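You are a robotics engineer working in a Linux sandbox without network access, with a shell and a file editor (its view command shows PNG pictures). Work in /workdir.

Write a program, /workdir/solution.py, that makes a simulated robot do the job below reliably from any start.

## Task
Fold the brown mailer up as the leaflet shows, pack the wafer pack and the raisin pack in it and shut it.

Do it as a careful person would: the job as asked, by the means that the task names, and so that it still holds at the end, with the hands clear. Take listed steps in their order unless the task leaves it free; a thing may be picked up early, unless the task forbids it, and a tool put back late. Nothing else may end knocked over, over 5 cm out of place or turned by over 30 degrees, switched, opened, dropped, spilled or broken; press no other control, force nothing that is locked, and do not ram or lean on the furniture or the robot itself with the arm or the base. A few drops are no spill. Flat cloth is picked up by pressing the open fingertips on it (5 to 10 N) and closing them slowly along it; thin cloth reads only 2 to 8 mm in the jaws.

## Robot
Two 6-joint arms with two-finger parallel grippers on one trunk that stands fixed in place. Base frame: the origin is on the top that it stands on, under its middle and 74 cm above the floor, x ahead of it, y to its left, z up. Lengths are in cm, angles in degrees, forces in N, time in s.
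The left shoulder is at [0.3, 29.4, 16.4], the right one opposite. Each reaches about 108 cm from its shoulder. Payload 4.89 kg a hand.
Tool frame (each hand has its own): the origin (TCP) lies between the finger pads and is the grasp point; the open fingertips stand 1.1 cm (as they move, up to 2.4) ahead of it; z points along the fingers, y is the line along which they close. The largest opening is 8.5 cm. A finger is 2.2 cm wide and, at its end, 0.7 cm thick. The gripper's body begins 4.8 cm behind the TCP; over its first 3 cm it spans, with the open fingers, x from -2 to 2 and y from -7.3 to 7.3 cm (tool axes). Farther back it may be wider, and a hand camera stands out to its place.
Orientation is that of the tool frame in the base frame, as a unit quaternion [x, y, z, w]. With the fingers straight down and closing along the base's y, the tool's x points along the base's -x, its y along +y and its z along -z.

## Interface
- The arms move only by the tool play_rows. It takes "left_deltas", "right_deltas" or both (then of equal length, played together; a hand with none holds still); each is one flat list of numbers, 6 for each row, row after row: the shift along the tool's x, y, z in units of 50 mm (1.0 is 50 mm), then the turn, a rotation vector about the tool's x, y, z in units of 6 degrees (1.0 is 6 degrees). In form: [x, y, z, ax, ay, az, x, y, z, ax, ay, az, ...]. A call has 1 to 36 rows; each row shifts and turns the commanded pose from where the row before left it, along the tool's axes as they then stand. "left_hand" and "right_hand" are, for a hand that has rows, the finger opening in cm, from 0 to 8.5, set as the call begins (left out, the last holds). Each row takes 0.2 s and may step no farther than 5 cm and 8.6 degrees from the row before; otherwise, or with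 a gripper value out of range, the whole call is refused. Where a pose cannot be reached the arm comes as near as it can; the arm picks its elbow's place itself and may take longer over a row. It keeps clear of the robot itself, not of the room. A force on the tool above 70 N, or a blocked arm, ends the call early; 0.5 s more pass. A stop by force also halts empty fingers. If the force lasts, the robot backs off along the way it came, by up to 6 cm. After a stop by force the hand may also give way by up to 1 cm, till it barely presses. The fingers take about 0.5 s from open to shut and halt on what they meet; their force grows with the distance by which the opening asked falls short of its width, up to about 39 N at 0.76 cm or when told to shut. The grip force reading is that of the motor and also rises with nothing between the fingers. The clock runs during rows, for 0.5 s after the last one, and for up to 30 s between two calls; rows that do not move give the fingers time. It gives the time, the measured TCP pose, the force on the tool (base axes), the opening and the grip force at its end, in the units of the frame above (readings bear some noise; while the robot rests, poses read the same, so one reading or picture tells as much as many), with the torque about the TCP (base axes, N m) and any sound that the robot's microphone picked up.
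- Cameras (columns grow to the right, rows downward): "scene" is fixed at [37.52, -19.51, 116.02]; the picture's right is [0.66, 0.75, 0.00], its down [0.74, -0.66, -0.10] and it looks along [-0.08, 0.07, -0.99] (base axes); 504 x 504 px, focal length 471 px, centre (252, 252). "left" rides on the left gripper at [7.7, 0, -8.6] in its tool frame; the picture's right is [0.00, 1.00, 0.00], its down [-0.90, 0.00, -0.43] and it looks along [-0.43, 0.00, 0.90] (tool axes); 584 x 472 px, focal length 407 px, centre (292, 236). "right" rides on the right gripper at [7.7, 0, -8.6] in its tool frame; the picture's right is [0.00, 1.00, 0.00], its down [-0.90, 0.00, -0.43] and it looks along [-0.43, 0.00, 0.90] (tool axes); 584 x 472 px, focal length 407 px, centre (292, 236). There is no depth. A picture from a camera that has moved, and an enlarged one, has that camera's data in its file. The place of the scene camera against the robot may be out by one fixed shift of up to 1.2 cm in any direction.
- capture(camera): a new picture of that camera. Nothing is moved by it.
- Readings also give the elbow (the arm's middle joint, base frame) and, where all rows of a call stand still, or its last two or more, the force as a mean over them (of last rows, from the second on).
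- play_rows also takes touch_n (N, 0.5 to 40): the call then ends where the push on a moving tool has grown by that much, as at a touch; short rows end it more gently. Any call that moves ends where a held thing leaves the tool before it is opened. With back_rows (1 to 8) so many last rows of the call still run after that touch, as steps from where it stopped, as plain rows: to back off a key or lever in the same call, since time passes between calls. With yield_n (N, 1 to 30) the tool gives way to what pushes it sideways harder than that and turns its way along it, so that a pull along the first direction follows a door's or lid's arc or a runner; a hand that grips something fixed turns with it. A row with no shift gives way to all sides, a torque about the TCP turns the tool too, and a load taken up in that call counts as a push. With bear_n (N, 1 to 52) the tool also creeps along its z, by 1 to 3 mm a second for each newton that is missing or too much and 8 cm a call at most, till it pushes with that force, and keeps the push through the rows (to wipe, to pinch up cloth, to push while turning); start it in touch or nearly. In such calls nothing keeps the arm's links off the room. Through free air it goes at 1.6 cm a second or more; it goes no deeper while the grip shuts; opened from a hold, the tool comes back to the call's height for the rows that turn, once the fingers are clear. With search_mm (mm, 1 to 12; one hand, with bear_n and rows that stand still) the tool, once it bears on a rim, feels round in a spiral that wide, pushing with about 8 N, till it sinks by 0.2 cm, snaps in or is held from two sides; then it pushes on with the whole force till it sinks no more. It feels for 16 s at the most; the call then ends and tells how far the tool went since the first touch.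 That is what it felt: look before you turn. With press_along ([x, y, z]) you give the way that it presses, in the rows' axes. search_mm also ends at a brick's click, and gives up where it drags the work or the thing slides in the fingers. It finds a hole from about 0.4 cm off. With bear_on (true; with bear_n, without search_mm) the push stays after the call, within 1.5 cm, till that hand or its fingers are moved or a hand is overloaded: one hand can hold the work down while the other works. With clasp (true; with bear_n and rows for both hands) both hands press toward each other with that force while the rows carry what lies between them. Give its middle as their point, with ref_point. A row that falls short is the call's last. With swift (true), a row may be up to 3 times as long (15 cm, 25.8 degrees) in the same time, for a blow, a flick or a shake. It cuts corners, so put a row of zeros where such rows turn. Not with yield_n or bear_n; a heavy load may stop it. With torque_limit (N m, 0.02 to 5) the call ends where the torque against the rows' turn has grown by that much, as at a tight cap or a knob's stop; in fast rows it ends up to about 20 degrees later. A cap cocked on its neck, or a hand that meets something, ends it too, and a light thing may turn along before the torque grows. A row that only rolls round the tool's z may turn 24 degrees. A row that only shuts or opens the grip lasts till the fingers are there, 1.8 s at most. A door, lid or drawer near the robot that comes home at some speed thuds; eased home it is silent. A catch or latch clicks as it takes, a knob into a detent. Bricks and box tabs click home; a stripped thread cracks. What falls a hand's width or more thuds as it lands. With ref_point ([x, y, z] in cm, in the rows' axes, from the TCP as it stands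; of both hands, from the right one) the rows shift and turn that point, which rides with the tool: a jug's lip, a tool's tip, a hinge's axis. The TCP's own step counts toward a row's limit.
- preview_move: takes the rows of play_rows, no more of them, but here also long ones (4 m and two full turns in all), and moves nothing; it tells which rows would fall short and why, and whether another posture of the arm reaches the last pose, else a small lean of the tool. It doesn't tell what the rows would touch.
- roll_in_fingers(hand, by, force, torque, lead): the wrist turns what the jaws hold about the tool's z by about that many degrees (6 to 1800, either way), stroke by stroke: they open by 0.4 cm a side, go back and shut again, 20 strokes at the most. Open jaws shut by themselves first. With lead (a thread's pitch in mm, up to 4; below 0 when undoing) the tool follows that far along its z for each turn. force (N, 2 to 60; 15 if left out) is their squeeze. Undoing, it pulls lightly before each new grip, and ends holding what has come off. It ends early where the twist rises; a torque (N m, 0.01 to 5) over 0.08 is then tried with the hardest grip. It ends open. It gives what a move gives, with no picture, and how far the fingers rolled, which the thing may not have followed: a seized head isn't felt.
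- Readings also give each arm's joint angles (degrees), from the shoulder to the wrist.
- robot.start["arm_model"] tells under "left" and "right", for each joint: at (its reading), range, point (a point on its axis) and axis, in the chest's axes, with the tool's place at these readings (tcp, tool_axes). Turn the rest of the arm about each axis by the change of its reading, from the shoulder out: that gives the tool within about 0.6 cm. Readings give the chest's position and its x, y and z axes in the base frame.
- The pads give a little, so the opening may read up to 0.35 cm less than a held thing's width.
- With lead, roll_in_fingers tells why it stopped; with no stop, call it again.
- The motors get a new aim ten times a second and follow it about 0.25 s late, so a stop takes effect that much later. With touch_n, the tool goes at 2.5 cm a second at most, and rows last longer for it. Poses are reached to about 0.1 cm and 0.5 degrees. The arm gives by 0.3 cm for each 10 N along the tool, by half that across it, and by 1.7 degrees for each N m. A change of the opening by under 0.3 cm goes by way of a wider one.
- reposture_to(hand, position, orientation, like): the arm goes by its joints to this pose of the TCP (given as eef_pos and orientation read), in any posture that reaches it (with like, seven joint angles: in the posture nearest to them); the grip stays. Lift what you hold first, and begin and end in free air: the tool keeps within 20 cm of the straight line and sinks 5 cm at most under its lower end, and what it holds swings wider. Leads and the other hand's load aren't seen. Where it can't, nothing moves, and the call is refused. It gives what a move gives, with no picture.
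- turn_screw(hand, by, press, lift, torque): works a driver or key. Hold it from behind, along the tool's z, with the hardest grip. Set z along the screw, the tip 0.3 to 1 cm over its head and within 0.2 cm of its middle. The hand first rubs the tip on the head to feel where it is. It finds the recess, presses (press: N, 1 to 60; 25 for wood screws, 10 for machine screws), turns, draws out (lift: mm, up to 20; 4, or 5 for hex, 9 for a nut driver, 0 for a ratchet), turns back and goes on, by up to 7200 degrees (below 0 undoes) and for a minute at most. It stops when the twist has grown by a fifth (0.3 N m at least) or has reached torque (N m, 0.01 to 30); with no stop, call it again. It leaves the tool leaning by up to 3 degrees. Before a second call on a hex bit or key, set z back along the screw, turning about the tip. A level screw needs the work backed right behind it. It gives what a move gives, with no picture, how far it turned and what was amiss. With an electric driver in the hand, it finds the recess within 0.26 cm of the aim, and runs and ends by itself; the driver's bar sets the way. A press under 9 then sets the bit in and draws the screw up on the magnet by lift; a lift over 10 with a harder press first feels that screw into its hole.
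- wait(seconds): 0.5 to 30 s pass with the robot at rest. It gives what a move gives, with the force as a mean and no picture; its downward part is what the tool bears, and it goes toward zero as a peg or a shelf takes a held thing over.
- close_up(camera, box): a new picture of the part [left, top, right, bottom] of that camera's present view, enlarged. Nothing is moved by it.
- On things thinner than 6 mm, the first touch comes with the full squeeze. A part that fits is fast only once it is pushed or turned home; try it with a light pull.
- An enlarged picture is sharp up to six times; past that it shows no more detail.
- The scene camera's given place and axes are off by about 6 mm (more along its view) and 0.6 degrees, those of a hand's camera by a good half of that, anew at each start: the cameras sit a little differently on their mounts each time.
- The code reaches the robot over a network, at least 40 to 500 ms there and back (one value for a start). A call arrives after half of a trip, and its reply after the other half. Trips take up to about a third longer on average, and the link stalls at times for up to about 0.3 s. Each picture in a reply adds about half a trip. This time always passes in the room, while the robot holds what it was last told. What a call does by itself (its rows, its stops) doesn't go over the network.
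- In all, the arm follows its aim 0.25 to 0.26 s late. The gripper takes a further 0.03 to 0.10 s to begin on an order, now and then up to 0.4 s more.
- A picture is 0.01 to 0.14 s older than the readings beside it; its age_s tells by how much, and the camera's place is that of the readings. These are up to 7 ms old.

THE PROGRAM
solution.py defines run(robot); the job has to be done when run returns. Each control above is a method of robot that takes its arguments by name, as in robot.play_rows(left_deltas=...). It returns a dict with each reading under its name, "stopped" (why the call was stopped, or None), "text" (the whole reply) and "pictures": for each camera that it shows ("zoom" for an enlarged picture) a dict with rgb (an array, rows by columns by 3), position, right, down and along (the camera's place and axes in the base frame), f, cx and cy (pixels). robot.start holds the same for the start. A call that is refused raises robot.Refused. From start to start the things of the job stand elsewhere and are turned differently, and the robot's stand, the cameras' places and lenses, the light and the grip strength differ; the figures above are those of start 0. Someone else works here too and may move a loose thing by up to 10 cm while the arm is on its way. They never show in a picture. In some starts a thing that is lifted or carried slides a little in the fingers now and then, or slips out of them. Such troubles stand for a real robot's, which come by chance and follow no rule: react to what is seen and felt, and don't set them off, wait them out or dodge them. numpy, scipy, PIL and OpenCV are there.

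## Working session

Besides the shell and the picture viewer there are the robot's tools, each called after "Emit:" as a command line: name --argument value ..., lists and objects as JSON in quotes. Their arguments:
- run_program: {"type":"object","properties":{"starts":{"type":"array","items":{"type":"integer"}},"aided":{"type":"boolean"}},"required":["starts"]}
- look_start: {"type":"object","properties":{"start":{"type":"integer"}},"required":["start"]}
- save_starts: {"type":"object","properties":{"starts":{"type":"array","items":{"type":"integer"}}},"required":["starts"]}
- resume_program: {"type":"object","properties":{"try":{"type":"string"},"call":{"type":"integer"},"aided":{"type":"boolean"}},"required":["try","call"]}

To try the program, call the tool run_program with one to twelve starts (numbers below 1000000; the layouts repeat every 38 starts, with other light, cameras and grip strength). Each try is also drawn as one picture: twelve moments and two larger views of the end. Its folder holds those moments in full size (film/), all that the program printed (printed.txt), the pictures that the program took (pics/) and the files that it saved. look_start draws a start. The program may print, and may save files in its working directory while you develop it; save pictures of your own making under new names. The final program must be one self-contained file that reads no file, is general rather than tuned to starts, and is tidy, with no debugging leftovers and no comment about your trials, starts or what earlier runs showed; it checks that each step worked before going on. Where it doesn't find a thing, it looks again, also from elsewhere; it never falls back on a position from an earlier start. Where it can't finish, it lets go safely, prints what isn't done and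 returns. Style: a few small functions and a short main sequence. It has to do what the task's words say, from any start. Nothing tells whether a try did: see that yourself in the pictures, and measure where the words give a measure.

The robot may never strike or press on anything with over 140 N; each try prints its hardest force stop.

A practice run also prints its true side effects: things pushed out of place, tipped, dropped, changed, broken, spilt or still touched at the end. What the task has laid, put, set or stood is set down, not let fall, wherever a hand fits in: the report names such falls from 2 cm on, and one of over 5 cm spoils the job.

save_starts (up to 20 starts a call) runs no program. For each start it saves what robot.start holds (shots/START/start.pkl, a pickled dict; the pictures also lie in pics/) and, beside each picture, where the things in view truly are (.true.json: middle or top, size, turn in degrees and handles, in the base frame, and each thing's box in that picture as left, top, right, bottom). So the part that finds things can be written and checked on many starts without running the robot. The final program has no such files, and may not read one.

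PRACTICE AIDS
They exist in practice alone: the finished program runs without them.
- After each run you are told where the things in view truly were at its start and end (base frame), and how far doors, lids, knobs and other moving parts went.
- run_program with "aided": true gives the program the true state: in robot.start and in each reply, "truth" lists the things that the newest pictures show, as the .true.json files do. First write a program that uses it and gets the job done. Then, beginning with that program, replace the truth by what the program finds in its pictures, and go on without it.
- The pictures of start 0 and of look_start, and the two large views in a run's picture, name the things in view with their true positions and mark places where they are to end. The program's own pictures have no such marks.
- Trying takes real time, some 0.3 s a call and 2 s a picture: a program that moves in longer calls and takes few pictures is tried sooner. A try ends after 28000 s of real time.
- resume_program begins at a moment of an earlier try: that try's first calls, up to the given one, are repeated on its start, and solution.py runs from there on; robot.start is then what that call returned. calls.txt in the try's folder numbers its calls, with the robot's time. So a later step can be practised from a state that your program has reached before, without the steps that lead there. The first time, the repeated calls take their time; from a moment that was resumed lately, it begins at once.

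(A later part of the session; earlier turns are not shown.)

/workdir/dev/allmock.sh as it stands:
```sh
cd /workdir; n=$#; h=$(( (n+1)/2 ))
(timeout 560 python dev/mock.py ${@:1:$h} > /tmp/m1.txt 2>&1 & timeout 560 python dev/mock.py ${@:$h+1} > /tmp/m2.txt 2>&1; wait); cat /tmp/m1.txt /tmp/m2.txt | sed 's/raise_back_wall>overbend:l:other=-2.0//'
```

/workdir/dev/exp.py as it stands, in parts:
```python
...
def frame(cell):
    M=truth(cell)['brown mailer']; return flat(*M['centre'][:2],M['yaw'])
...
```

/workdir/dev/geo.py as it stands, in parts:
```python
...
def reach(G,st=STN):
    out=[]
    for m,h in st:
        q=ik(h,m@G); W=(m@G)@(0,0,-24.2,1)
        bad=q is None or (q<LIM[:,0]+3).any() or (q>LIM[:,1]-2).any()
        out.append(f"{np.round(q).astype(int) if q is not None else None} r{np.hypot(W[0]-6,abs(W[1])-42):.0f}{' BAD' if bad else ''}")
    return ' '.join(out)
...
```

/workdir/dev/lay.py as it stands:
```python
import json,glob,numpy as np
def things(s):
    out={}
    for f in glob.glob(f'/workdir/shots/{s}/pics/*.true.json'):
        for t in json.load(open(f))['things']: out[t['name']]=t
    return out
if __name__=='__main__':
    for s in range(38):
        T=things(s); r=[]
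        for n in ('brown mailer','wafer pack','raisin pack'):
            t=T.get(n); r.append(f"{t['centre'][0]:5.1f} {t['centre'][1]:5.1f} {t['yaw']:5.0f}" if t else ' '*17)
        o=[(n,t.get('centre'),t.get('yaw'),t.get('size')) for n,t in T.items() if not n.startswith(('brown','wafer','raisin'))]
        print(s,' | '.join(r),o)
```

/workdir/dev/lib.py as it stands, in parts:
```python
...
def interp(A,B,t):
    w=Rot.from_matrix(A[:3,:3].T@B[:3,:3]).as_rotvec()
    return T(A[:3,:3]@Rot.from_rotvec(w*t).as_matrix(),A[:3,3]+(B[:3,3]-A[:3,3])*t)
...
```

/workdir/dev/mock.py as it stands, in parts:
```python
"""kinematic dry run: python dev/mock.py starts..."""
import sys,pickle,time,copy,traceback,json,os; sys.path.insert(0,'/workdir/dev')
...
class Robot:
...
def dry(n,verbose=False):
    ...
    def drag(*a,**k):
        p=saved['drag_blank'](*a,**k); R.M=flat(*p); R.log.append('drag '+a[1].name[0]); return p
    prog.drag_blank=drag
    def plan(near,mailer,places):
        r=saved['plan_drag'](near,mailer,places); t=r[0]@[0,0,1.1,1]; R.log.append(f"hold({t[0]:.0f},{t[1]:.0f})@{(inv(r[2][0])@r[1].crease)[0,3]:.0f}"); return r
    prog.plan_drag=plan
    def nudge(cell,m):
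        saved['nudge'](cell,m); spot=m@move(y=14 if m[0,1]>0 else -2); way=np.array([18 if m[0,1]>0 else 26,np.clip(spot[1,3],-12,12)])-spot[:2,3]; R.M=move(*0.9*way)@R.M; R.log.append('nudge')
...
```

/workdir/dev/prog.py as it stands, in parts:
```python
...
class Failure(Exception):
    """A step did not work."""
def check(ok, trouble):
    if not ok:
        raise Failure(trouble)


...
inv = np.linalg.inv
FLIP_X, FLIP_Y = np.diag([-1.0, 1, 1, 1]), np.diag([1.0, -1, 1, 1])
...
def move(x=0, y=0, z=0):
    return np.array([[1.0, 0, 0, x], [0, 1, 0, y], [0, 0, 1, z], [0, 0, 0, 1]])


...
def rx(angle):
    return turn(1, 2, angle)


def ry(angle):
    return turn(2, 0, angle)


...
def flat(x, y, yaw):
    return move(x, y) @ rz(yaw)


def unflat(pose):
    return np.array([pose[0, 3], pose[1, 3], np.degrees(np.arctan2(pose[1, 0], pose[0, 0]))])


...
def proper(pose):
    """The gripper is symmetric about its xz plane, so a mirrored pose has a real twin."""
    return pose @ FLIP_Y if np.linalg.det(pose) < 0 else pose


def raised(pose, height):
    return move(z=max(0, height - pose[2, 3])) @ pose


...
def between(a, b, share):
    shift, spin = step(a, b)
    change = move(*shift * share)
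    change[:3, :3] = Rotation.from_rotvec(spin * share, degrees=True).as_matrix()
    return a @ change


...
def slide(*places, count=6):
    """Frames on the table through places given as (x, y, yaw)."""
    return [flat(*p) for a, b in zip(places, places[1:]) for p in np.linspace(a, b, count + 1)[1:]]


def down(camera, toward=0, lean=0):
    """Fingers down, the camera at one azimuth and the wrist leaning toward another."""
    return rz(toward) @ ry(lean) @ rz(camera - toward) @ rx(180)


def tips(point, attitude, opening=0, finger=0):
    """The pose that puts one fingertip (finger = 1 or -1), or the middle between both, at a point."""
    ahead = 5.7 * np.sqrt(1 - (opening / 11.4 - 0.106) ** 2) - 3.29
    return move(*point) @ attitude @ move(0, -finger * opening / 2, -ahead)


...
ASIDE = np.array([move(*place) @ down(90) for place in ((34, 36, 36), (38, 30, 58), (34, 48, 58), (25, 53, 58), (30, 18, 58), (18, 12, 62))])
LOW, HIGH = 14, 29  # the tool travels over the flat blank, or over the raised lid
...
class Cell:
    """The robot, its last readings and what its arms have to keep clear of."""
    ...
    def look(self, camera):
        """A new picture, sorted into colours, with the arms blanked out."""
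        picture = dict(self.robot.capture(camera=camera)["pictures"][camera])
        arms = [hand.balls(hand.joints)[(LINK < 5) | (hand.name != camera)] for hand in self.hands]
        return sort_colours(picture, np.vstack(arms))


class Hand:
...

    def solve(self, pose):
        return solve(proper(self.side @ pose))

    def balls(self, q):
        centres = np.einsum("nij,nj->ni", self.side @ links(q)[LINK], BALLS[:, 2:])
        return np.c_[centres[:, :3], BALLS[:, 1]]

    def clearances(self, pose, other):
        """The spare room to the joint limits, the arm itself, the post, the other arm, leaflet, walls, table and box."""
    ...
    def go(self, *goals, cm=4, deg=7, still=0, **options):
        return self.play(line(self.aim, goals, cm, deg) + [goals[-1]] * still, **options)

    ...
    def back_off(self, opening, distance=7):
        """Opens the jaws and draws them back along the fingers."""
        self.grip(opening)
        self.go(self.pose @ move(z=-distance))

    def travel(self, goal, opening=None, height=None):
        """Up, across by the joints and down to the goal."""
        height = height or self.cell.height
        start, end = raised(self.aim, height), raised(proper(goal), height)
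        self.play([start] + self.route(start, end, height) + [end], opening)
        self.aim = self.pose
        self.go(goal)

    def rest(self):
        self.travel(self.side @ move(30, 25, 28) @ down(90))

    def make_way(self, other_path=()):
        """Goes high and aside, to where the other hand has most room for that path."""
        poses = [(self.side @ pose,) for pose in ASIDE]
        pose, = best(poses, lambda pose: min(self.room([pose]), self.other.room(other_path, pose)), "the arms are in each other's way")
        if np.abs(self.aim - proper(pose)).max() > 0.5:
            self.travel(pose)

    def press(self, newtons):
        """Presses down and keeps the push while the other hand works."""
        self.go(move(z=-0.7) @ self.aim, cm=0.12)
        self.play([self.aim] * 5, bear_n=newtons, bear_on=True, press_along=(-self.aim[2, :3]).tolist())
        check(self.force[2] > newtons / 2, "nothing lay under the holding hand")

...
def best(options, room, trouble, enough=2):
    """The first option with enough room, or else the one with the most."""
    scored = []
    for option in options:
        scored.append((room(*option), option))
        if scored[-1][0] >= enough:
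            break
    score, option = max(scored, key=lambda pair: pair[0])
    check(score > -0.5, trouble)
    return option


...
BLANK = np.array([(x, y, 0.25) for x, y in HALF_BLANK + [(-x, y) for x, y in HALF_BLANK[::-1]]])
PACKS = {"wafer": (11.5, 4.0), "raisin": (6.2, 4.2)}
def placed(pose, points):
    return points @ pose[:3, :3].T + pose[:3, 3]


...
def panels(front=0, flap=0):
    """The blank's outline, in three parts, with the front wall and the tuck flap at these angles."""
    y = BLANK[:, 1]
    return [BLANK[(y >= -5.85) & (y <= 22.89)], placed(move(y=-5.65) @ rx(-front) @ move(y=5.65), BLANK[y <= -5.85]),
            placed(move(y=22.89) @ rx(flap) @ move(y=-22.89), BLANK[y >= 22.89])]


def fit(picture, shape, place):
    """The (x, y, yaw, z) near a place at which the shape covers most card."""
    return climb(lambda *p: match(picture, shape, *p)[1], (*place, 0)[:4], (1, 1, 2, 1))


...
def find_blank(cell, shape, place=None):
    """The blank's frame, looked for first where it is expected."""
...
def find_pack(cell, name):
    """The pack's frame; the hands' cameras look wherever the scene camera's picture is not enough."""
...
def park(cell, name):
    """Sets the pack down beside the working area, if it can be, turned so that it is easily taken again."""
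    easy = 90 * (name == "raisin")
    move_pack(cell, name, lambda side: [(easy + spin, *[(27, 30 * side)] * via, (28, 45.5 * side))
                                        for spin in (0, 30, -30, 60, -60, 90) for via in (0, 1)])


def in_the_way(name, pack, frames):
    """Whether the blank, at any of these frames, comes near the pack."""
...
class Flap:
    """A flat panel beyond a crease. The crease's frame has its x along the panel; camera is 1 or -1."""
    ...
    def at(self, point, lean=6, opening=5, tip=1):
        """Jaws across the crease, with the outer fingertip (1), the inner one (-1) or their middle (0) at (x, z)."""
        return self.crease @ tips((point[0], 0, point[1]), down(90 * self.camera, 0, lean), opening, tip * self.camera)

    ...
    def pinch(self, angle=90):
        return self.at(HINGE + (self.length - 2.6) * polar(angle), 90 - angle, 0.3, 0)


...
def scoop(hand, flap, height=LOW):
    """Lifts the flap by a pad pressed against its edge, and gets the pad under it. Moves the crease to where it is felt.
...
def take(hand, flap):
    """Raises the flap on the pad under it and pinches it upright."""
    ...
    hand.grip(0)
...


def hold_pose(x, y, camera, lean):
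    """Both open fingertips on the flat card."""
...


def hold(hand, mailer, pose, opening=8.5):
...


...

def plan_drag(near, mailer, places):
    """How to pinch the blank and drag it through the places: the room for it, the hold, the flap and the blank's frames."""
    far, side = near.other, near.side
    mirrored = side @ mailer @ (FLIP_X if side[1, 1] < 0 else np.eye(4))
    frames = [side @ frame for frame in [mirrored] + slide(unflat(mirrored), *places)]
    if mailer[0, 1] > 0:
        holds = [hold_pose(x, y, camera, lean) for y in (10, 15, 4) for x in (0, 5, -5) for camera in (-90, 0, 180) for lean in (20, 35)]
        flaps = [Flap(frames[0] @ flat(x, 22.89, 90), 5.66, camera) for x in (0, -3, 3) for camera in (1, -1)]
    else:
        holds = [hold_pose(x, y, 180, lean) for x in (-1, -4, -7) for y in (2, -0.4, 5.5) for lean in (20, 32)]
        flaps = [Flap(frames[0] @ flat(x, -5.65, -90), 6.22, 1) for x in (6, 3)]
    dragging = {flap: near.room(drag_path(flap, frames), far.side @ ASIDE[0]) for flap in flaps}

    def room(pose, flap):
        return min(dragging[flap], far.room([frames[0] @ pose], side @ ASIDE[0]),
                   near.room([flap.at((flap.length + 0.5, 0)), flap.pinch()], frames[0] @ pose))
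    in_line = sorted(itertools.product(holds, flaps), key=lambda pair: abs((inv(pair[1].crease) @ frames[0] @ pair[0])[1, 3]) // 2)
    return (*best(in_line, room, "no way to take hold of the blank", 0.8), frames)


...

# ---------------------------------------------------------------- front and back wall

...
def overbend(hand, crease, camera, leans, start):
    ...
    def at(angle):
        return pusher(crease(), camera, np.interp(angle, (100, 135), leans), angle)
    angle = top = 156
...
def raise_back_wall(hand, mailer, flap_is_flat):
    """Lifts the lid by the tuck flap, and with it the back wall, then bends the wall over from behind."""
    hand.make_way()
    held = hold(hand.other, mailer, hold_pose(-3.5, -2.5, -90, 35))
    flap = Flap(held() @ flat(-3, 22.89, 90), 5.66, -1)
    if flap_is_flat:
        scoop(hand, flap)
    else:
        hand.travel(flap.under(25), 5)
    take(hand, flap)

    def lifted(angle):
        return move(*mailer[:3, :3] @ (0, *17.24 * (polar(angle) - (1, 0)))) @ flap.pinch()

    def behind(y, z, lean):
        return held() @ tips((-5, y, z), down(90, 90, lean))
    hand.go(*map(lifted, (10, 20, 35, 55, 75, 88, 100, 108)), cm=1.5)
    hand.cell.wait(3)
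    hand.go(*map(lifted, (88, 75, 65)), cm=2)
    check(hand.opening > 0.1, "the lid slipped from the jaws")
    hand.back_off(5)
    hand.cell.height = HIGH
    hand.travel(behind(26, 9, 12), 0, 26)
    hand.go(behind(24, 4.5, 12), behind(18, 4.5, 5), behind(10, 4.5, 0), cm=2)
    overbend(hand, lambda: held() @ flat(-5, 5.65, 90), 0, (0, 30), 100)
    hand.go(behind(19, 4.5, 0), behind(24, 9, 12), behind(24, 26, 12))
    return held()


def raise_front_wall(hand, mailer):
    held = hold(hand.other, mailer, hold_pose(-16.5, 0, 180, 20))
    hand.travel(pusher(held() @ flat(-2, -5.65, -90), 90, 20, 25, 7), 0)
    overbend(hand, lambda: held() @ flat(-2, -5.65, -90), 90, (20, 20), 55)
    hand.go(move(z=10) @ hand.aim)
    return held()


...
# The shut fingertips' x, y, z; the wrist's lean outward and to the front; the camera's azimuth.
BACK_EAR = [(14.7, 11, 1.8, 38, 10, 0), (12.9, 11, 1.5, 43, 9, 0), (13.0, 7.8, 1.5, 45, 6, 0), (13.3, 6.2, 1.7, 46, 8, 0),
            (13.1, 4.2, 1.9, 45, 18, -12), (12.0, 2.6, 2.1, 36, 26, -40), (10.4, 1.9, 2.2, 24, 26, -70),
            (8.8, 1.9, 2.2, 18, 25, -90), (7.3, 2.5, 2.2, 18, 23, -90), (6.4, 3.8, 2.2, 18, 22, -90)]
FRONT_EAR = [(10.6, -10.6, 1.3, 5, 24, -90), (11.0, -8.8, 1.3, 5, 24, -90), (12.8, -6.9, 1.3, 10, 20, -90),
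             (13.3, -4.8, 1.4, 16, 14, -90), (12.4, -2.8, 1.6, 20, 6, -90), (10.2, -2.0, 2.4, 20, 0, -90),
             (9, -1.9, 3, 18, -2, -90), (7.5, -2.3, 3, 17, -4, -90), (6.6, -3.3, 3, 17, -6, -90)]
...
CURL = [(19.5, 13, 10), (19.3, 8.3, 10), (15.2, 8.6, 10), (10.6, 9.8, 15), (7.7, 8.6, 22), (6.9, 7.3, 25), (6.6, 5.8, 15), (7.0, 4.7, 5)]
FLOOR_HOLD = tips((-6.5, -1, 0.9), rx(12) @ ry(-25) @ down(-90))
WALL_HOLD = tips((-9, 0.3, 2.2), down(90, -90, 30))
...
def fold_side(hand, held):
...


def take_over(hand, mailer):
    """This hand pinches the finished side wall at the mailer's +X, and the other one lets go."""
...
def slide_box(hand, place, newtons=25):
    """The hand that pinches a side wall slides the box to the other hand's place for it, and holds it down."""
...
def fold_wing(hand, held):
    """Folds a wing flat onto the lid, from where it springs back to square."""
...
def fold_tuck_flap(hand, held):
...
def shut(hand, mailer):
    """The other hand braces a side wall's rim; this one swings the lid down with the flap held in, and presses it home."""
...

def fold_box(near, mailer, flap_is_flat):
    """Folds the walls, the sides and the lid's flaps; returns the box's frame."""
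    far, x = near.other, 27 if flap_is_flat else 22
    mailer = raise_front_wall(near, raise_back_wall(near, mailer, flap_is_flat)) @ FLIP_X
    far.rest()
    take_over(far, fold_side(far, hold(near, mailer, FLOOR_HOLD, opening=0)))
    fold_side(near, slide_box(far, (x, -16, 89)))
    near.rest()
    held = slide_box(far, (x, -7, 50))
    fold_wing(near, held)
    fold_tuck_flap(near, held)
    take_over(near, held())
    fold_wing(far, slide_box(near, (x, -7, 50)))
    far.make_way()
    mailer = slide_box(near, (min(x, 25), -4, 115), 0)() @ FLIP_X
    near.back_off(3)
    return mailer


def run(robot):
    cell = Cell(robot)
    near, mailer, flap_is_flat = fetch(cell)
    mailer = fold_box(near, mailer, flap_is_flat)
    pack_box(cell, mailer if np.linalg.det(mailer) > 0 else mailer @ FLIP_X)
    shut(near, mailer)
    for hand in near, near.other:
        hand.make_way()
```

```bash
cd /workdir && python - <<'E'
s=open('dev/prog.py').read()
a=s.index('def plan_drag('); b=s.index('# ---------------------------------------------------------------- front and back wall')
s=s[:a]+'''def plan_drag(hand, mailer, places):
    """How this hand can pinch the blank and drag it through the places while the other one holds it at first.

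    Gives the holding pose, the flap, and the poses of the drag.
    """
    other, facing = hand.other, hand.facing(mailer)
    if mailer[0, 1] > 0:
        holds = [hold_pose(x, y, camera, lean) for y in (15, 10, 4) for x in (0, -5) for camera in (-90, 180) for lean in (20, 35)]
        flaps = [Flap(facing @ flat(x, 22.89, 90), 5.66, camera) for x in (0, -3, 3) for camera in (1, -1)]
    else:
        holds = [hold_pose(x, y, 180, lean) for y in (2, -0.4, 5.5) for x in (-1, -4, -7) for lean in (20, 32)]
        flaps = [Flap(facing @ flat(x, -5.65, -90), 6.22, 1) for x in (3, 6)]
    frames = [mailer] + slide(unflat(mailer), *places)
    paths = {flap: best([([frame @ inv(mailer) @ flap.pinch(angle) for frame in frames],) for angle in (54, 72, 90)],
                        lambda path: hand.room(path, other.side @ ASIDE[0]), None, 0.8)[0] for flap in flaps}
    dragging = {flap: hand.room(path, other.side @ ASIDE[0]) for flap, path in paths.items()}

    def room(pose, flap):
        leaving = [between(raised(proper(pose), LOW), proper(other.side @ ASIDE[0]), share) for share in (0.2, 0.4, 0.6)]
        return min(dragging[flap], other.room([pose], hand.side @ ASIDE[0]), other.room(leaving, paths[flap][0]) + 3,
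                   hand.room([flap.at((flap.length + 0.5, 0)), flap.pinch(), paths[flap][0]], pose))
    in_line = sorted(itertools.product(facing @ holds, flaps), key=lambda pair: abs((inv(pair[1].crease) @ pair[0])[1, 3]) // 5)
    pose, flap = best(in_line, room, None, 0.8)
    return (hand, pose, flap, paths[flap]) if room(pose, flap) > -0.5 else None


def nudge(cell, mailer):
    """Draws the blank toward the middle of the table with two fingertips."""
    spot = mailer @ move(y=14 if mailer[0, 1] > 0 else -2)
    way = np.array([18 if mailer[0, 1] > 0 else 26, np.clip(spot[1, 3], -12, 12)]) - spot[:2, 3]
    poses = [spot @ hold_pose(0, 0, camera, lean) for lean in (0, 20) for camera in (0, 180, -90, 90)]
    hand, pose = best(itertools.product(cell.hands, poses), lambda hand, pose: hand.room(
        [pose, move(*1.5 * way) @ pose], hand.other.side @ ASIDE[0]), "the blank is out of reach")
    hand.other.make_way([pose, move(*1.5 * way) @ pose])
    hand.travel(move(z=0.5) @ pose, 8.5)
    hand.press(15)
    hand.go(move(*1.5 * way) @ hand.aim, cm=1)


def drag_blank(cell, shape, mailer, ways, packs):
    """Clears the packs away, pinches the blank by one end and drags it along that hand's way. Returns its last place."""
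    for attempt in range(5):
        mailer = find_blank(cell, shape, unflat(mailer)) if attempt else mailer
        before = fit(cell.look("scene"), shape, unflat(mailer))
        hands = cell.hands[::1 if mailer[1, 3] > (0 if mailer[0, 1] > 0 else -99) else -1]
        plan = next(filter(None, (plan_drag(hand, mailer, ways[hand]) for hand in hands)), None)
        swept = [mailer, flat(25, -6, 90), flat(25, 6, 90), *slide(unflat(mailer), *ways[plan[0] if plan else hands[0]])]
        for name in [name for name in packs if in_the_way(name, packs[name], swept)]:
            park(cell, name)
            del packs[name]
        if not plan:
            nudge(cell, mailer)
            continue
        hand, pose, flap, path = plan
        hand.make_way([pose])
        hold(hand.other, mailer, inv(mailer) @ pose)
        if attempt > 2 or (abs(fit(cell.look("scene"), shape, before) - before)[:3] < (1.2, 1.2, 3)).all():
            break
    else:
        raise Failure("the blank could not be brought within reach")
    drawn = flap.crease
    scoop(hand, flap)
    take(hand, flap)
    path = [pose @ inv(path[0]) @ flap.crease @ inv(drawn) @ path[0] for pose in path]
    hand.go(path[0], cm=1, deg=5)
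    hand.other.make_way(path)
    hand.go(*path, cm=1.5, deg=4)
    hand.back_off(4, 4)
    return ways[hand][-1]


def fetch(cell):
    """Brings the blank beside the post, lid to the rear and front wall half raised.

    Returns the hand on that side, the blank's frame, and whether the tuck flap is still flat.
    """
    mailer = find_blank(cell, panels())
    # The table stands in a corner: the leaflet and a wall are beyond the lid, and the room is open at the blank's +X.
    (x, y, _), reach, backwards = unflat(mailer), placed(mailer, BLANK)[:, 0], int(mailer[0, 1] > 0)
    near = cell.hands[backwards]
    if backwards:
        cell.leaflet_feet = [max(34.5, reach.max() - 2)]
        cell.walls = np.array([[-99, -95], [max(60.5, x + 53), max(62, y + 58)]])
    else:
        cell.leaflet_feet = [min(-6.5, reach.min() + 1)]
        cell.walls = np.array([[min(-28, x - 53), min(-62, y - 58)], [99, 95]])
    packs = {name: find_pack(cell, name) for name in PACKS}
    if backwards:
        place = drag_blank(cell, panels(), mailer, {hand: [hand.mirror(place) for place in HALF_TURN] for hand in cell.hands}, packs)
        mailer = find_blank(cell, panels(flap=50), place)
    place = near.mirror(STATION_B if backwards else (27, 16, 84))
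    drag_blank(cell, panels(flap=50 * backwards), mailer, dict.fromkeys(cell.hands, [place]), packs)
    mailer = find_blank(cell, panels(50, 50 * backwards), place)
    check((abs(unflat(mailer) - place) < (2, 2, 5)).all(), "the blank did not follow the hand")
    return near, near.facing(mailer), not backwards


'''+s[b:]
s=s.replace("def plan_drag(","HALF_TURN = [(8, 1, -50), (9.5, -6, 0), (13, 2, 45), (19, 19, 88)]\nSTATION_B = (21, 19, 87)\n\n\ndef plan_drag(")
s=s.replace('''    """Frames on the table through places given as (x, y, yaw)."""
''','''    """Frames on the table through places given as (x, y, yaw)."""
    places = np.c_[np.array(places)[:, :2], np.unwrap([place[2] for place in places], period=360)]
''')
s=s.replace('''    def solve(self, pose):
        return solve(proper''','''    def mirror(self, place):
        """A place of the mailer that suits the left hand, as it suits this one."""
        return place if self.name == "left" else (place[0], -place[1], 180 - place[2])

    def solve(self, pose):
        return solve(proper''')
s=s.replace("    check(score > -0.5, trouble)","    check(score > -0.5 or not trouble, trouble)")
open('dev/prog.py','w').write(s)
m=open('dev/mock.py').read()
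m=m.replace("R.log.append('drag '+a[1].name[0]); ","")
m=m.replace("""r=saved['plan_drag'](near,mailer,places); t=r[0]@[0,0,1.1,1]; R.log.append(f"hold({t[0]:.0f},{t[1]:.0f})@{(inv(r[2][0])@r[1].crease)[0,3]:.0f}"); return r""",
"""r=saved['plan_drag'](near,mailer,places)
        if r: F=inv(near.facing(mailer)); t=F@r[1]@[0,0,1.1,1]; R.log.append(f"DRAG{near.name[0]}({t[0]:.0f},{t[1]:.0f})@{(F@r[2].crease)[0,3]:.0f}/{np.degrees(np.arcsin(-r[3][0][2,2])):.0f}")
        return r""")
open('dev/mock.py','w').write(m)
E
time bash dev/allmock.sh 3 8 17 18 27 33 35 36 37 22
```

```text
3 ok x-29..52 772s 286 calls cpu 18 nudge DRAGl(-5,15)@-0/90 DRAGl(-1,6)@3/72 rP:r42 wB:l30 rB:r8 | drag_blank>make_way>travel:r:other=-1.7 fetch>drag_blank>back_off:l:wall=-1.0 measure_blank>make_way>travel:l:wall=-3.2 drag_blank>hold>travel:r:other=-1.3 raise_back_wall>overbend:r:other=-2.0 hold>travel:r:self=-1.3 hold>press:r:self=-1.1 fold_ears>travel:l:post=-3.2 fold_ears:l:post=-3.3 take_over>rest>travel:r:self=-1.3
8 ok x-29..62 829s 317 calls cpu 18 wP:l30 rP:l15 nudge DRAGl(0,10)@3/90 DRAGl(-1,6)@3/72 wB:l15 rH:r15 rB:l0 | measure_blank>make_way>travel:l:wall=-2.2 drag_blank>hold>travel:r:other=-1.6 raise_back_wall>overbend:r:other=-2.0 hold>travel:r:self=-1.3 hold>press:r:self=-1.1 fold_ears>travel:l:post=-3.2 fold_ears:l:post=-3.3 fold_ears>travel:l:leaf=-1.0 take_over>rest>travel:r:self=-1.3 fold_ears>travel:r:leaf=-1.1
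17 FAIL the blank is out of reach @fetch>drag>drag_blank>nudge>nudge>best>chk x-27..52 78s 34 calls cpu 4 wP:l15 rP:r42 | 
18 FAIL a pose is out of the right arm's reach @fold_box>fold_side>fold_ears>travel>route>chk x-29..58 447s 153 calls cpu 9 DRAGl(-5,15)@0/90 rP:l15 DRAGl(-1,6)@3/72 | drag_blank>hold>travel:r:other=-1.6 drag_blank>make_way>travel:r:other=-1.7 raise_back_wall>overbend:r:other=-2.0 hold>travel:r:self=-1.3 hold>press:r:self=-1.1 fold_ears>travel:l:post=-3.2 fold_ears:l:post=-3.3 take_over>rest>travel:r:self=-1.3
27 FAIL a pose is out of the right arm's reach @fold_box>fold_side>fold_ears>travel>route>chk x-29..52 465s 165 calls cpu 10 DRAGl(-5,15)@0/90 wP:l30 rP:r15 DRAGl(-1,6)@3/72 | drag_blank>make_way>travel:r:other=-1.7 drag_blank>hold>travel:r:other=-1.6 raise_back_wall>overbend:r:other=-2.0 hold>travel:r:self=-1.3 hold>press:r:self=-1.1 fold_ears>travel:l:post=-3.2 fold_ears:l:post=-3.3 fold_ears>travel:l:leaf=-1.8 fold_ears:l:leaf=-1.0 take_over>rest>travel:r:self=-1.3
33 FAIL a pose is out of the right arm's reach @fold_box>fold_side>fold_ears>travel>route>chk x-29..52 443s 152 calls cpu 10 DRAGl(-5,15)@0/90 rP:r15 DRAGl(-1,6)@3/72 | drag_blank>make_way>travel:r:other=-1.7 drag_blank>hold>travel:r:other=-1.6 raise_back_wall>overbend:r:other=-2.0 hold>travel:r:self=-1.3 hold>press:r:self=-1.1 fold_ears>travel:l:post=-3.2 fold_ears:l:post=-3.3 fold_ears>travel:l:leaf=-3.9 fold_ears:l:leaf=-3.1 take_over>rest>travel:r:self=-1.3
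35 FAIL a pose is out of the right arm's reach @fold_box>fold_side>fold_ears>travel>route>chk x-29..52 430s 151 calls cpu 11 DRAGl(-5,15)@0/90 rP:r15 DRAGl(-1,6)@3/72 | drag_blank>make_way>travel:r:other=-1.7 drag_blank>hold>travel:r:other=-1.6 raise_back_wall>overbend:r:other=-2.0 hold>travel:r:self=-1.3 hold>press:r:self=-1.1 fold_ears>travel:l:post=-3.2 fold_ears:l:post=-3.3 fold_ears>travel:l:leaf=-4.4 fold_ears:l:leaf=-3.5 take_over>rest>travel:r:self=-1.3
36 ok x-29..63 786s 299 calls cpu 19 wP:r30 rP:r30 nudge DRAGr(-5,15)@0/90 DRAGr(-1,5)@3/54 wB:l15 rB:r8 | drag_blank>make_way>travel:l:other=-1.7 drag_blank>hold>travel:l:other=-1.6 raise_back_wall>overbend:r:other=-2.0 hold>travel:r:self=-1.3 hold>press:r:self=-1.1 fold_ears>travel:l:post=-3.2 fold_ears:l:post=-3.3 take_over>rest>travel:r:self=-1.3
37 FAIL a pose is out of the right arm's reach @fold_box>fold_side>fold_ears>travel>route>chk x-29..52 453s 165 calls cpu 9 DRAGr(-5,15)@0/90 wP:l15 rP:r42 DRAGr(-1,5)@3/72 | drag_blank>make_way>travel:l:other=-1.9 drag_blank>hold>travel:l:other=-1.6 raise_back_wall>overbend:r:other=-2.0 raise_front_wall>travel:r:leaf=-2.8 raise_front_wall>overbend:r:leaf=-1.7 hold>travel:r:self=-1.3 hold>press:r:self=-1.1 fold_ears>travel:l:post=-3.2 fold_ears:l:post=-3.3 fold_ears>travel:l:leaf=-5.4 fold_ears:l:leaf=-4.6 take_over>rest>travel:r:self=-1.3
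22 ok x-29..58 652s 249 calls cpu 7 DRAGr(-1,5)@3/54 rP:l15 wB:r0 rB:l8 | 
real	0m59.886s
user	1m43.764s
sys	0m11.892s
```

```bash
cd /workdir && cat > /tmp/ears.py <<'E'
import sys,pickle; sys.path.insert(0,'/workdir/dev')
from prog import *
import prog
np.set_printoptions(precision=1,suppress=True,linewidth=160)
class R: start=pickle.load(open('/workdir/shots/37/start.pkl','rb'))
cell=Cell(R); cell.leaflet_feet=[34.5]; cell.walls=np.array([[-99,-95],[60.5,95]]); L,Rr=cell.hands
def ear(k): x,y,z,out,front,camera=k; return tips((x, y, z), rx(front) @ ry(out) @ down(camera))
def show(keys,place,hold):
    M=flat(*place); o=Rr.balls(Rr.solve(M@hold))
    print(place,'holder',Rr.clearances(M@hold,np.empty((0,4)))[:6])
    for k in keys: print('  ',k,L.clearances(M@ear(k),o)[:6])
if __name__=='__main__':
  print('lim self post other leaf wall')
  for place,hold in ((21,-19,93),FLOOR_HOLD),((22,-16,89),WALL_HOLD):
    show(BACK_EAR+FRONT_EAR,place,hold)
E
python /tmp/ears.py; grep -n "fold_ears" runs/076_start5/log.txt | cut -c1-170
```

```text
lim self post other leaf wall
(21, -19, 93) holder [ 2.3 -1.  12.5 94.5  4.5 25.8]
   (14.7, 11, 1.8, 38, 10, 0) [ 8.8  3.9 -3.2 14.7 18.6 38. ]
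   (12.9, 11, 1.5, 43, 9, 0) [ 9.6  4.5 -3.3 13.5 17.4 37.9]
   (13.0, 7.8, 1.5, 45, 6, 0) [ 9.2  4.3 -0.6 13.7 16.3 37. ]
   (13.3, 6.2, 1.7, 46, 8, 0) [ 8.7  4.   1.2 14.1 15.4 36.2]
   (13.1, 4.2, 1.9, 45, 18, -12) [11.   5.2  4.3 14.2 12.7 33.5]
   (12.0, 2.6, 2.1, 36, 26, -40) [20.  10.1  7.6 12.4  9.9 28.8]
   (10.4, 1.9, 2.2, 24, 26, -70) [31.3 15.6 10.5  7.6  6.7 25.2]
   (8.8, 1.9, 2.2, 18, 25, -90) [37.9 18.3 12.3  4.8  6.2 23.8]
   (7.3, 2.5, 2.2, 18, 23, -90) [39.2 18.8 11.9  3.4  7.  24.4]
   (6.4, 3.8, 2.2, 18, 22, -90) [39.5 18.9 10.8  2.8  8.4 25.4]
   (10.6, -10.6, 1.3, 5, 24, -90) [34.2 23.5 12.2  8.6 -5.2 12.9]
   (11.0, -8.8, 1.3, 5, 24, -90) [35.1 23.  12.2  7.8 -3.6 14.4]
   (12.8, -6.9, 1.3, 10, 20, -90) [36.5 20.3 13.3  8.9 -0.9 18.7]
   (13.3, -4.8, 1.4, 16, 14, -90) [34.5 17.  14.4  9.4  2.4 23. ]
   (12.4, -2.8, 1.6, 20, 6, -90) [29.2 14.7 12.7  8.7  6.  26.4]
   (10.2, -2.0, 2.4, 20, 0, -90) [30.9 15.5  9.7  6.6  8.4 28.3]
   (9, -1.9, 3, 18, -2, -90) [33.9 16.8  8.4  5.2  9.2 28.7]
   (7.5, -2.3, 3, 17, -4, -90) [36.7 18.   7.7  3.6  9.3 28.6]
   (6.6, -3.3, 3, 17, -6, -90) [38.2 18.6  7.7  2.6  8.9 28. ]
(22, -16, 89) holder [18.6  4.2 14.4 94.5  6.5 20.7]
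   (14.7, 11, 1.8, 38, 10, 0) [ 3.9  0.6  0.2 17.5 17.6 38.1]
   (12.9, 11, 1.5, 43, 9, 0) [ 4.   0.9 -0.6 16.4 17.5 38.1]
   (13.0, 7.8, 1.5, 45, 6, 0) [ 4.2  1.1  2.2 14.8 14.9 36.2]
   (13.3, 6.2, 1.7, 46, 8, 0) [ 4.5  1.2  4.1 14.3 13.3 35.8]
   (13.1, 4.2, 1.9, 45, 18, -12) [ 8.7  3.6  7.1 13.2 10.6 31.5]
   (12.0, 2.6, 2.1, 36, 26, -40) [19.5  9.7 10.2 10.7  7.5 26.3]
   (10.4, 1.9, 2.2, 24, 26, -70) [30.6 15.2 12.7  6.1  4.7 24.1]
   (8.8, 1.9, 2.2, 18, 25, -90) [36.7 17.8 13.2  3.4  4.5 22.8]
   (7.3, 2.5, 2.2, 18, 23, -90) [37.5 18.1 13.   2.1  5.4 23.5]
   (6.4, 3.8, 2.2, 18, 22, -90) [37.3 18.1 12.   1.8  6.8 24.6]
   (10.6, -10.6, 1.3, 5, 24, -90) [27.7 23.5 12.9  6.7 -6.8 11.6]
   (11.0, -8.8, 1.3, 5, 24, -90) [28.4 23.  12.9  5.9 -5.2 13.2]
   (12.8, -6.9, 1.3, 10, 20, -90) [28.8 20.3 13.9  7.1 -2.7 17.4]
   (13.3, -4.8, 1.4, 16, 14, -90) [30.9 16.7 15.   7.7  0.4 20.8]
   (12.4, -2.8, 1.6, 20, 6, -90) [27.5 13.8 14.8  7.2  4.1 24.3]
   (10.2, -2.0, 2.4, 20, 0, -90) [28.2 14.2 12.2  5.3  6.6 26.3]
   (9, -1.9, 3, 18, -2, -90) [30.8 15.4 10.8  4.   7.5 26.8]
   (7.5, -2.3, 3, 17, -4, -90) [33.3 16.6  9.9  2.4  7.7 26.8]
   (6.6, -3.3, 3, 17, -6, -90) [34.7 17.2  9.8  1.4  7.3 26.3]
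179:159 fold_ears>travel   r:15.3,1.1,29.1 F-0,-1,0 o0.01 | 
180:160 fold_ears>travel   r:15.1,0.9,3.8 F-0,0,1 o0.01 | 
181:161 fold_side>fold_ears   r:22.1,1.7,3.5 F-1,-1,-0 o0.01 | lbe=36 
182:162 fold_side>fold_ears   r:23.6,9.2,4.3 F1,0,-0 o0.01 | lbe=159 bw=81 
183:163 fold_side>fold_ears wait   | 
184:164 fold_side>fold_ears   r:25.3,4.7,10.2 F-1,-1,0 o0.01 | lbe=89 
185:165 fold_ears>travel   r:37.8,4.0,10.9 F0,0,-0 o0.01 | 
186:166 fold_ears>travel   r:37.8,4.2,3.7 F-0,0,0 o0.01 | 
187:167 fold_side>fold_ears   r:29.2,2.6,3.9 F0,-1,-0 o0.01 | lfe=52 
188:168 fold_side>fold_ears   r:29.7,8.6,5.4 F-0,-1,0 o0.01 | lfe=152 fw=81 
189:169 fold_side>fold_ears wait   | 
190:170 fold_side>fold_ears   r:28.4,5.2,10.7 F0,1,-1 o0.01 | lfe=84 
238:217 fold_ears>travel   l:16.8,0.3,28.9 F1,0,-0 o0.0 | 
239:218 fold_ears>travel   l:16.5,0.3,3.4 F1,0,0 o0.0 | 
240:219 fold_side>fold_ears   l:23.5,-1.2,3.3 F-1,0,0 o0.0 | rbe=40 
241:220 fold_side>fold_ears   l:24.1,-8.9,4.2 F0,0,-1 o0.0 | rbe=160 
242:221 fold_side>fold_ears wait   | 
243:222 fold_side>fold_ears   l:26.2,-4.8,10.1 F1,-0,-0 o0.0 | rbe=89 
244:223 fold_ears>travel   l:38.6,-5.7,10.9 F-0,-0,-1 o0.0 | 
245:224 fold_ears>travel   l:38.9,-5.1,3.6 F1,1,0 o0.0 | 
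246:225 fold_side>fold_ears   l:30.5,-2.6,3.8 F0,1,1 o0.0 | rfe=52 
247:226 fold_side>fold_ears   l:30.5,-8.5,5.2 F-1,0,-0 o0.0 | rfe=158 
248:227 fold_side>fold_ears wait   | 
249:228 fold_side>fold_ears   l:29.5,-4.8,10.5 F0,1,1 o0.0 | rfe=88 
```

```bash
cd /workdir && python - <<'E'
s=open('dev/prog.py').read()
s=s.replace("""BACK_EAR = [(14.7, 11, 1.8, 38, 10, 0), (12.9, 11, 1.5, 43, 9, 0),""","""BACK_EAR = [(14.7, 10.3, 1.8, 38, 10, 0), (12.9, 10, 1.5, 43, 10, 0),""")
s=s.replace("""FRONT_EAR = [(10.6, -10.6, 1.3, 5, 24, -90), (11.0, -8.8, 1.3, 5, 24, -90), (12.8, -6.9, 1.3, 10, 20, -90),
             (13.3, -4.8, 1.4, 16, 14, -90), (12.4, -2.8, 1.6, 20, 6, -90),""","""FRONT_EAR = [(10.3, -9.7, 1.3, 5, -2, -90), (11.2, -8.6, 1.3, 5, 1, -90), (12.8, -6.9, 1.3, 10, 5, -90),
             (13.3, -4.8, 1.4, 16, 6, -90), (12.4, -2.8, 1.6, 20, 4, -90),""")
open('dev/prog.py','w').write(s)
E
cat > /tmp/scan.py <<'E'
import sys; sys.path.insert(0,'/workdir/dev')
import mock, prog
from prog import *
for st in eval(sys.argv[1]):
    def run(R):
        cell=Cell(R); near=cell.hands[1]; cell.leaflet_feet=[34.5]; cell.walls=np.array([[-99,-95],[60.5,62]])
        for h in cell.hands: h.rest()
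        m=fold_box(near,near.facing(flat(*near.mirror(st))),False)
        for h in cell.hands: h.make_way()
        shut(near,m)
    prog.run=run; print(st,end=' '); mock.dry(37)
E
(python /tmp/scan.py "[(22,16,84),(22,17,88),(22,18,86)]" > /tmp/s1 & python /tmp/scan.py "[(21,16,84),(21,17,88),(21.5,17,80)]" > /tmp/s2; wait; cat /tmp/s1 /tmp/s2)
```

```text
(22, 16, 84) 37 ok x-28..52 461s 173 calls cpu 4  | raise_back_wall>hold>press:l:leaf=-1.5 raise_back_wall>overbend:r:other=-2.0 raise_front_wall>travel:r:leaf=-3.5 raise_front_wall>overbend:r:leaf=-2.4 fold_ears>travel:l:post=-2.1 fold_ears:l:post=-2.1 fold_tuck_flap:r:leaf=-2.3
(22, 17, 88) 37 ok x-28..52 461s 173 calls cpu 5  | raise_back_wall>hold>travel:l:leaf=-1.5 raise_back_wall>hold>press:l:leaf=-1.8 raise_back_wall>overbend:r:other=-2.0 raise_front_wall>travel:r:leaf=-3.7 raise_front_wall>overbend:r:leaf=-2.6 fold_ears>travel:l:post=-0.8 fold_ears:l:post=-0.9 fold_tuck_flap:r:leaf=-2.3
(22, 18, 86) 37 ok x-28..52 461s 173 calls cpu 4  | raise_back_wall>hold>travel:l:leaf=-1.3 raise_back_wall>hold>press:l:leaf=-1.7 raise_back_wall>overbend:r:other=-2.0 raise_front_wall>travel:r:leaf=-3.6 raise_front_wall>overbend:r:leaf=-2.5 fold_ears>travel:l:post=-1.8 fold_ears:l:post=-1.7 fold_tuck_flap:r:leaf=-2.3
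(21, 16, 84) 37 ok x-28..52 461s 173 calls cpu 4  | raise_back_wall>overbend:r:other=-2.0 raise_front_wall>travel:r:leaf=-2.6 raise_front_wall>overbend:r:leaf=-1.5 fold_ears>travel:l:wall=-0.7 fold_ears>travel:l:post=-3.0 fold_ears:l:post=-3.1 fold_tuck_flap:r:leaf=-2.3
(21, 17, 88) 37 ok x-28..52 461s 173 calls cpu 4  | raise_back_wall>overbend:r:other=-2.0 raise_front_wall>travel:r:leaf=-2.8 raise_front_wall>overbend:r:leaf=-1.7 hold>travel:r:self=-0.7 hold>press:r:self=-1.2 fold_ears>travel:l:post=-1.7 fold_ears:l:post=-1.8 fold_tuck_flap:r:leaf=-2.3
(21.5, 17, 80) 37 ok x-28..52 461s 173 calls cpu 4  | raise_back_wall>overbend:r:other=-2.0 raise_front_wall>travel:r:leaf=-2.8 raise_front_wall>overbend:r:leaf=-1.7 fold_ears>travel:l:post=-4.3 fold_ears:l:post=-4.0 fold_tuck_flap:r:leaf=-2.3
```

```bash
cd /workdir && python - <<'E'
s=open('dev/prog.py').read()
s=s.replace("""BACK_EAR = [(14.7, 10.3, 1.8, 38, 10, 0), (12.9, 10, 1.5, 43, 10, 0), (13.0, 7.8, 1.5, 45, 6, 0),""","""BACK_EAR = [(14.7, 10.3, 1.8, 38, 19, 0), (12.9, 10, 1.5, 43, 19, 0), (13.0, 7.8, 1.5, 45, 9, 0),""")
s=s.replace("np.interp(angle, (100, 135), leans)","np.interp(angle, (55, 100, 135), leans)").replace("0, (0, 30), 100)","0, (0, 0, 30), 100)").replace("90, (20, 20), 55)","90, (2, 20, 20), 55)").replace("flat(-2, -5.65, -90), 90, 20, 25, 7)","flat(-2, -5.65, -90), 90, 0, 25, 7)")
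s=s.replace("held = slide_box(far, (x, -7, 50))","held = slide_box(far, WSTATION or (x, -7, 50))").replace("slide_box(near, (x, -7, 50))","slide_box(near, WSTATION or (x, -7, 50))").replace("STATION_B = (21, 19, 87)","STATION_B = (21, 17, 89)\nWSTATION = None").replace("27 if flap_is_flat else 22","27 if flap_is_flat else 21.5")
open('dev/prog.py','w').write(s)
E
sed -i 's/^for st in eval(sys.argv\[1\]):/for st,prog.WSTATION in eval(sys.argv[1]):/; s/print(st,end/print(st,prog.WSTATION,end/' /tmp/scan.py
(python /tmp/scan.py "[((21,17,89),(20,-7,50)),((21,16,87),(21.5,-7,40)),((21.3,16,89),(20,-9,42))]" > /tmp/s1 & python /tmp/scan.py "[((21,16.5,86),(21.5,-4,42)),((21.3,17.5,88),(19,-7,45)),((21,15,88),(21.5,-10,35))]" > /tmp/s2; wait; cat /tmp/s1 /tmp/s2)
```

```text
(21, 17, 89) (20, -7, 50) 37 ok x-28..52 460s 173 calls cpu 5  | raise_back_wall>overbend:r:other=-2.0 hold>travel:r:self=-1.0 hold>press:r:self=-1.5 take_over>rest>travel:r:self=-0.9 fold_wing>travel:r:self=-0.9 fold_tuck_flap:r:leaf=-1.7 fold_wing>travel:l:self=-0.9 shut>travel:l:wall=-0.6
(21, 16, 87) (21.5, -7, 40) 37 ok x-29..52 461s 173 calls cpu 5  | raise_back_wall:r:post=-0.8 raise_back_wall>overbend:r:other=-2.0 hold>press:r:self=-0.8 fold_ears>travel:l:post=-0.7 fold_ears:l:post=-0.8 fold_wing>travel:r:leaf=-2.6 fold_wing:r:leaf=-2.8 fold_tuck_flap>travel:r:leaf=-0.9 fold_tuck_flap:r:leaf=-2.0 shut>travel:l:wall=-0.6
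(21.3, 16, 89) (20, -9, 42) 37 ok x-30..52 463s 173 calls cpu 5  | raise_back_wall>hold>press:l:leaf=-1.2 raise_back_wall:r:post=-1.5 raise_back_wall>overbend:r:other=-2.0 hold>travel:r:self=-0.7 hold>press:r:self=-1.2 slide_box>press:l:self=-1.0 fold_tuck_flap:r:leaf=-1.2 take_over>back_off>grip:l:self=-1.0 take_over>back_off:l:self=-1.7 take_over>rest>travel:l:self=-1.2 slide_box>press:r:self=-1.0 shut>travel:l:wall=-0.6
(21, 16.5, 86) (21.5, -4, 42) 37 ok x-29..52 462s 173 calls cpu 5  | raise_back_wall>overbend:r:other=-2.0 fold_ears>travel:l:post=-1.2 fold_ears:l:post=-1.3 fold_wing:r:leaf=-1.7 fold_tuck_flap:r:leaf=-1.9 shut>travel:l:wall=-0.6
(21.3, 17.5, 88) (19, -7, 45) 37 ok x-29..52 461s 173 calls cpu 4  | raise_back_wall>overbend:r:other=-2.0 hold>press:r:self=-1.1 shut>travel:l:wall=-0.6
(21, 15, 88) (21.5, -10, 35) 37 ok x-31..52 461s 172 calls cpu 5  | raise_back_wall:r:post=-2.1 raise_back_wall>overbend:r:other=-2.0 hold>press:r:self=-0.9 slide_box:l:self=-1.8 slide_box>press:l:self=-2.3 fold_wing>travel:r:leaf=-5.7 fold_wing:r:leaf=-5.3 fold_tuck_flap>travel:r:leaf=-3.4 fold_tuck_flap:r:leaf=-1.5 take_over>back_off>grip:l:self=-2.3 take_over>back_off:l:self=-3.1 take_over>rest>travel:l:self=-2.6 slide_box:r:self=-1.8 slide_box>press:r:self=-2.3 shut>travel:l:wall=-0.6
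```

```bash
cd /workdir && python - <<'E'
s=open('dev/prog.py').read()
s=s.replace("STATION_B = (21, 17, 89)\nWSTATION = None\n","")
s=s.replace("HALF_TURN = [","""# The mailer's places, as they suit the left hand: for the walls and the first side, the second side, the wings and the packing.
# The first set is for a table with the leaflet behind the post, the second for one with the leaflet ahead of it.
STATIONS = [[(27, 16, 84), (27, -16, 89), (27, -7, 50), (25, -4, 115)],
            [(21.3, 17.5, 88), (21.5, -16, 89), (19, -7, 45), (21.5, -4, 115)]]
HALF_TURN = [""")
s=s.replace("near.mirror(STATION_B if backwards else (27, 16, 84))","near.mirror(STATIONS[backwards][0])")
s=s.replace("    return near, near.facing(mailer), not backwards","    return near, near.facing(mailer), backwards")
s=s.replace("Returns the hand on that side, the blank's frame, and whether the tuck flap is still flat.","Returns the hand on that side, the blank's frame, and whether it lay backwards; then its tuck flap is raised too.")
a=s.index('def fold_box('); b=s.index('def run(')
s=s[:a]+'''def fold_box(near, mailer, backwards):
    """Folds the walls, the sides and the lid's flaps; returns the box's frame."""
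    far, (_, for_side, for_wing, for_packing) = near.other, STATIONS[backwards]
    mailer = raise_front_wall(near, raise_back_wall(near, mailer, not backwards)) @ FLIP_X
    far.rest()
    take_over(far, fold_side(far, hold(near, mailer, FLOOR_HOLD, opening=0)))
    fold_side(near, slide_box(far, for_side))
    near.rest()
    held = slide_box(far, for_wing)
    fold_wing(near, held)
    fold_tuck_flap(near, held)
    take_over(near, held())
    fold_wing(far, slide_box(near, for_wing))
    far.make_way()
    mailer = slide_box(near, for_packing, 0)() @ FLIP_X
    near.back_off(3)
    return mailer


'''+s[b:]
s=s.replace("near, mailer, flap_is_flat = fetch(cell)\n    mailer = fold_box(near, mailer, flap_is_flat)","near, mailer, backwards = fetch(cell)\n    mailer = fold_box(near, mailer, backwards)")
s=s.replace("rx(12) @ ry(-25) @ down(-90)","rx(16) @ ry(-25) @ down(-90)")
s=s.replace("""    spot = mailer @ move(y=14 if mailer[0, 1] > 0 else -2)
    way = np.array([18 if mailer[0, 1] > 0 else 26, np.clip(spot[1, 3], -12, 12)]) - spot[:2, 3]
    poses = [spot @ hold_pose(0, 0, camera, lean) for lean in (0, 20) for camera in (0, 180, -90, 90)]
""","""    x, y, _ = unflat(mailer @ move(y=14 if mailer[0, 1] > 0 else -2))
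    way = np.array([(18 if mailer[0, 1] > 0 else 26) - x, np.clip(y, -12, 12) - y])
    poses = [mailer @ hold_pose(*spot, camera, lean) for spot in ((0, 14), (0, 0), (14, 0), (-14, 0))
             for lean in (0, 20) for camera in (0, 180, -90, 90)]
""")
open('dev/prog.py','w').write(s)
E
time bash dev/allmock.sh 3 8 17 18 27 33 35 36 37 32
```

```text
3 ok x-29..52 772s 286 calls cpu 18 nudge DRAGl(-5,15)@-0/90 DRAGl(-1,6)@3/72 rP:r42 wB:l30 rB:r8 | drag_blank>make_way>travel:r:other=-1.7 fetch>drag_blank>back_off:l:wall=-1.0 measure_blank>make_way>travel:l:wall=-3.2 drag_blank>hold>travel:r:other=-1.3 raise_back_wall>overbend:r:other=-2.0
8 ok x-29..62 829s 317 calls cpu 19 wP:l30 rP:l15 nudge DRAGl(0,10)@3/90 DRAGl(-1,6)@3/72 wB:l30 rH:r15 rB:l0 | measure_blank>make_way>travel:l:wall=-2.2 drag_blank>hold>travel:r:other=-1.6 raise_back_wall>overbend:r:other=-2.0
17 ok x-29..52 785s 299 calls cpu 17 wP:l15 rP:r42 nudge DRAGr(-5,15)@-0/90 DRAGr(-1,5)@3/72 wB:l15 rB:r8 | drag_blank>make_way>travel:l:other=-1.8 drag_blank>hold>travel:l:other=-1.6 raise_back_wall>overbend:r:other=-2.0 fold_ears>travel:r:leaf=-0.9 fold_ears:r:leaf=-0.7 fold_tuck_flap:r:leaf=-1.9 shut>travel:l:wall=-0.6 make_way>travel:l:wall=-0.6
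18 ok x-29..58 768s 290 calls cpu 17 DRAGl(-5,15)@0/90 rP:l15 DRAGl(-1,6)@3/72 wB:l30 rH:r15 rB:l0 | drag_blank>hold>travel:r:other=-1.6 drag_blank>make_way>travel:r:other=-1.7 raise_back_wall>overbend:r:other=-2.0
27 ok x-29..53 788s 302 calls cpu 17 DRAGl(-5,15)@0/90 wP:l30 rP:r15 DRAGl(-1,6)@3/72 wB:l30 rH:r15 rB:l0 | drag_blank>make_way>travel:r:other=-1.7 drag_blank>hold>travel:r:other=-1.6 raise_back_wall>overbend:r:other=-2.0
33 ok x-29..52 734s 273 calls cpu 12 DRAGl(-5,15)@0/90 rP:r15 DRAGl(-1,6)@3/72 wB:l30 rB:r8 | drag_blank>make_way>travel:r:other=-1.7 drag_blank>hold>travel:r:other=-1.6 raise_back_wall>overbend:r:other=-2.0
35 ok x-29..52 755s 288 calls cpu 14 DRAGl(-5,15)@0/90 rP:r15 DRAGl(-1,6)@3/72 wB:l30 rH:r15 rB:l0 | drag_blank>make_way>travel:r:other=-1.7 drag_blank>hold>travel:r:other=-1.6 raise_back_wall>overbend:r:other=-2.0
36 ok x-29..63 786s 299 calls cpu 22 wP:r30 rP:r30 nudge DRAGr(-5,15)@0/90 DRAGr(-1,5)@3/54 wB:l15 rB:r8 | drag_blank>make_way>travel:l:other=-1.7 drag_blank>hold>travel:l:other=-1.6 raise_back_wall>overbend:r:other=-2.0 shut>travel:l:wall=-0.6 make_way>travel:l:wall=-0.6
37 ok x-29..52 743s 286 calls cpu 16 DRAGr(-5,15)@0/90 wP:l15 rP:r42 DRAGr(-1,5)@3/72 wB:l15 rB:r8 | drag_blank>make_way>travel:l:other=-1.9 drag_blank>hold>travel:l:other=-1.6 raise_back_wall>overbend:r:other=-2.0 shut>travel:l:wall=-0.6 make_way>travel:l:wall=-0.6
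32 ok x-29..67 695s 266 calls cpu 21 DRAGl(-1,6)@6/54 rP:l55 wH:r42t-20 wB:l15 rB:l8 | 
real	1m28.889s
user	2m34.645s
sys	0m17.728s
```

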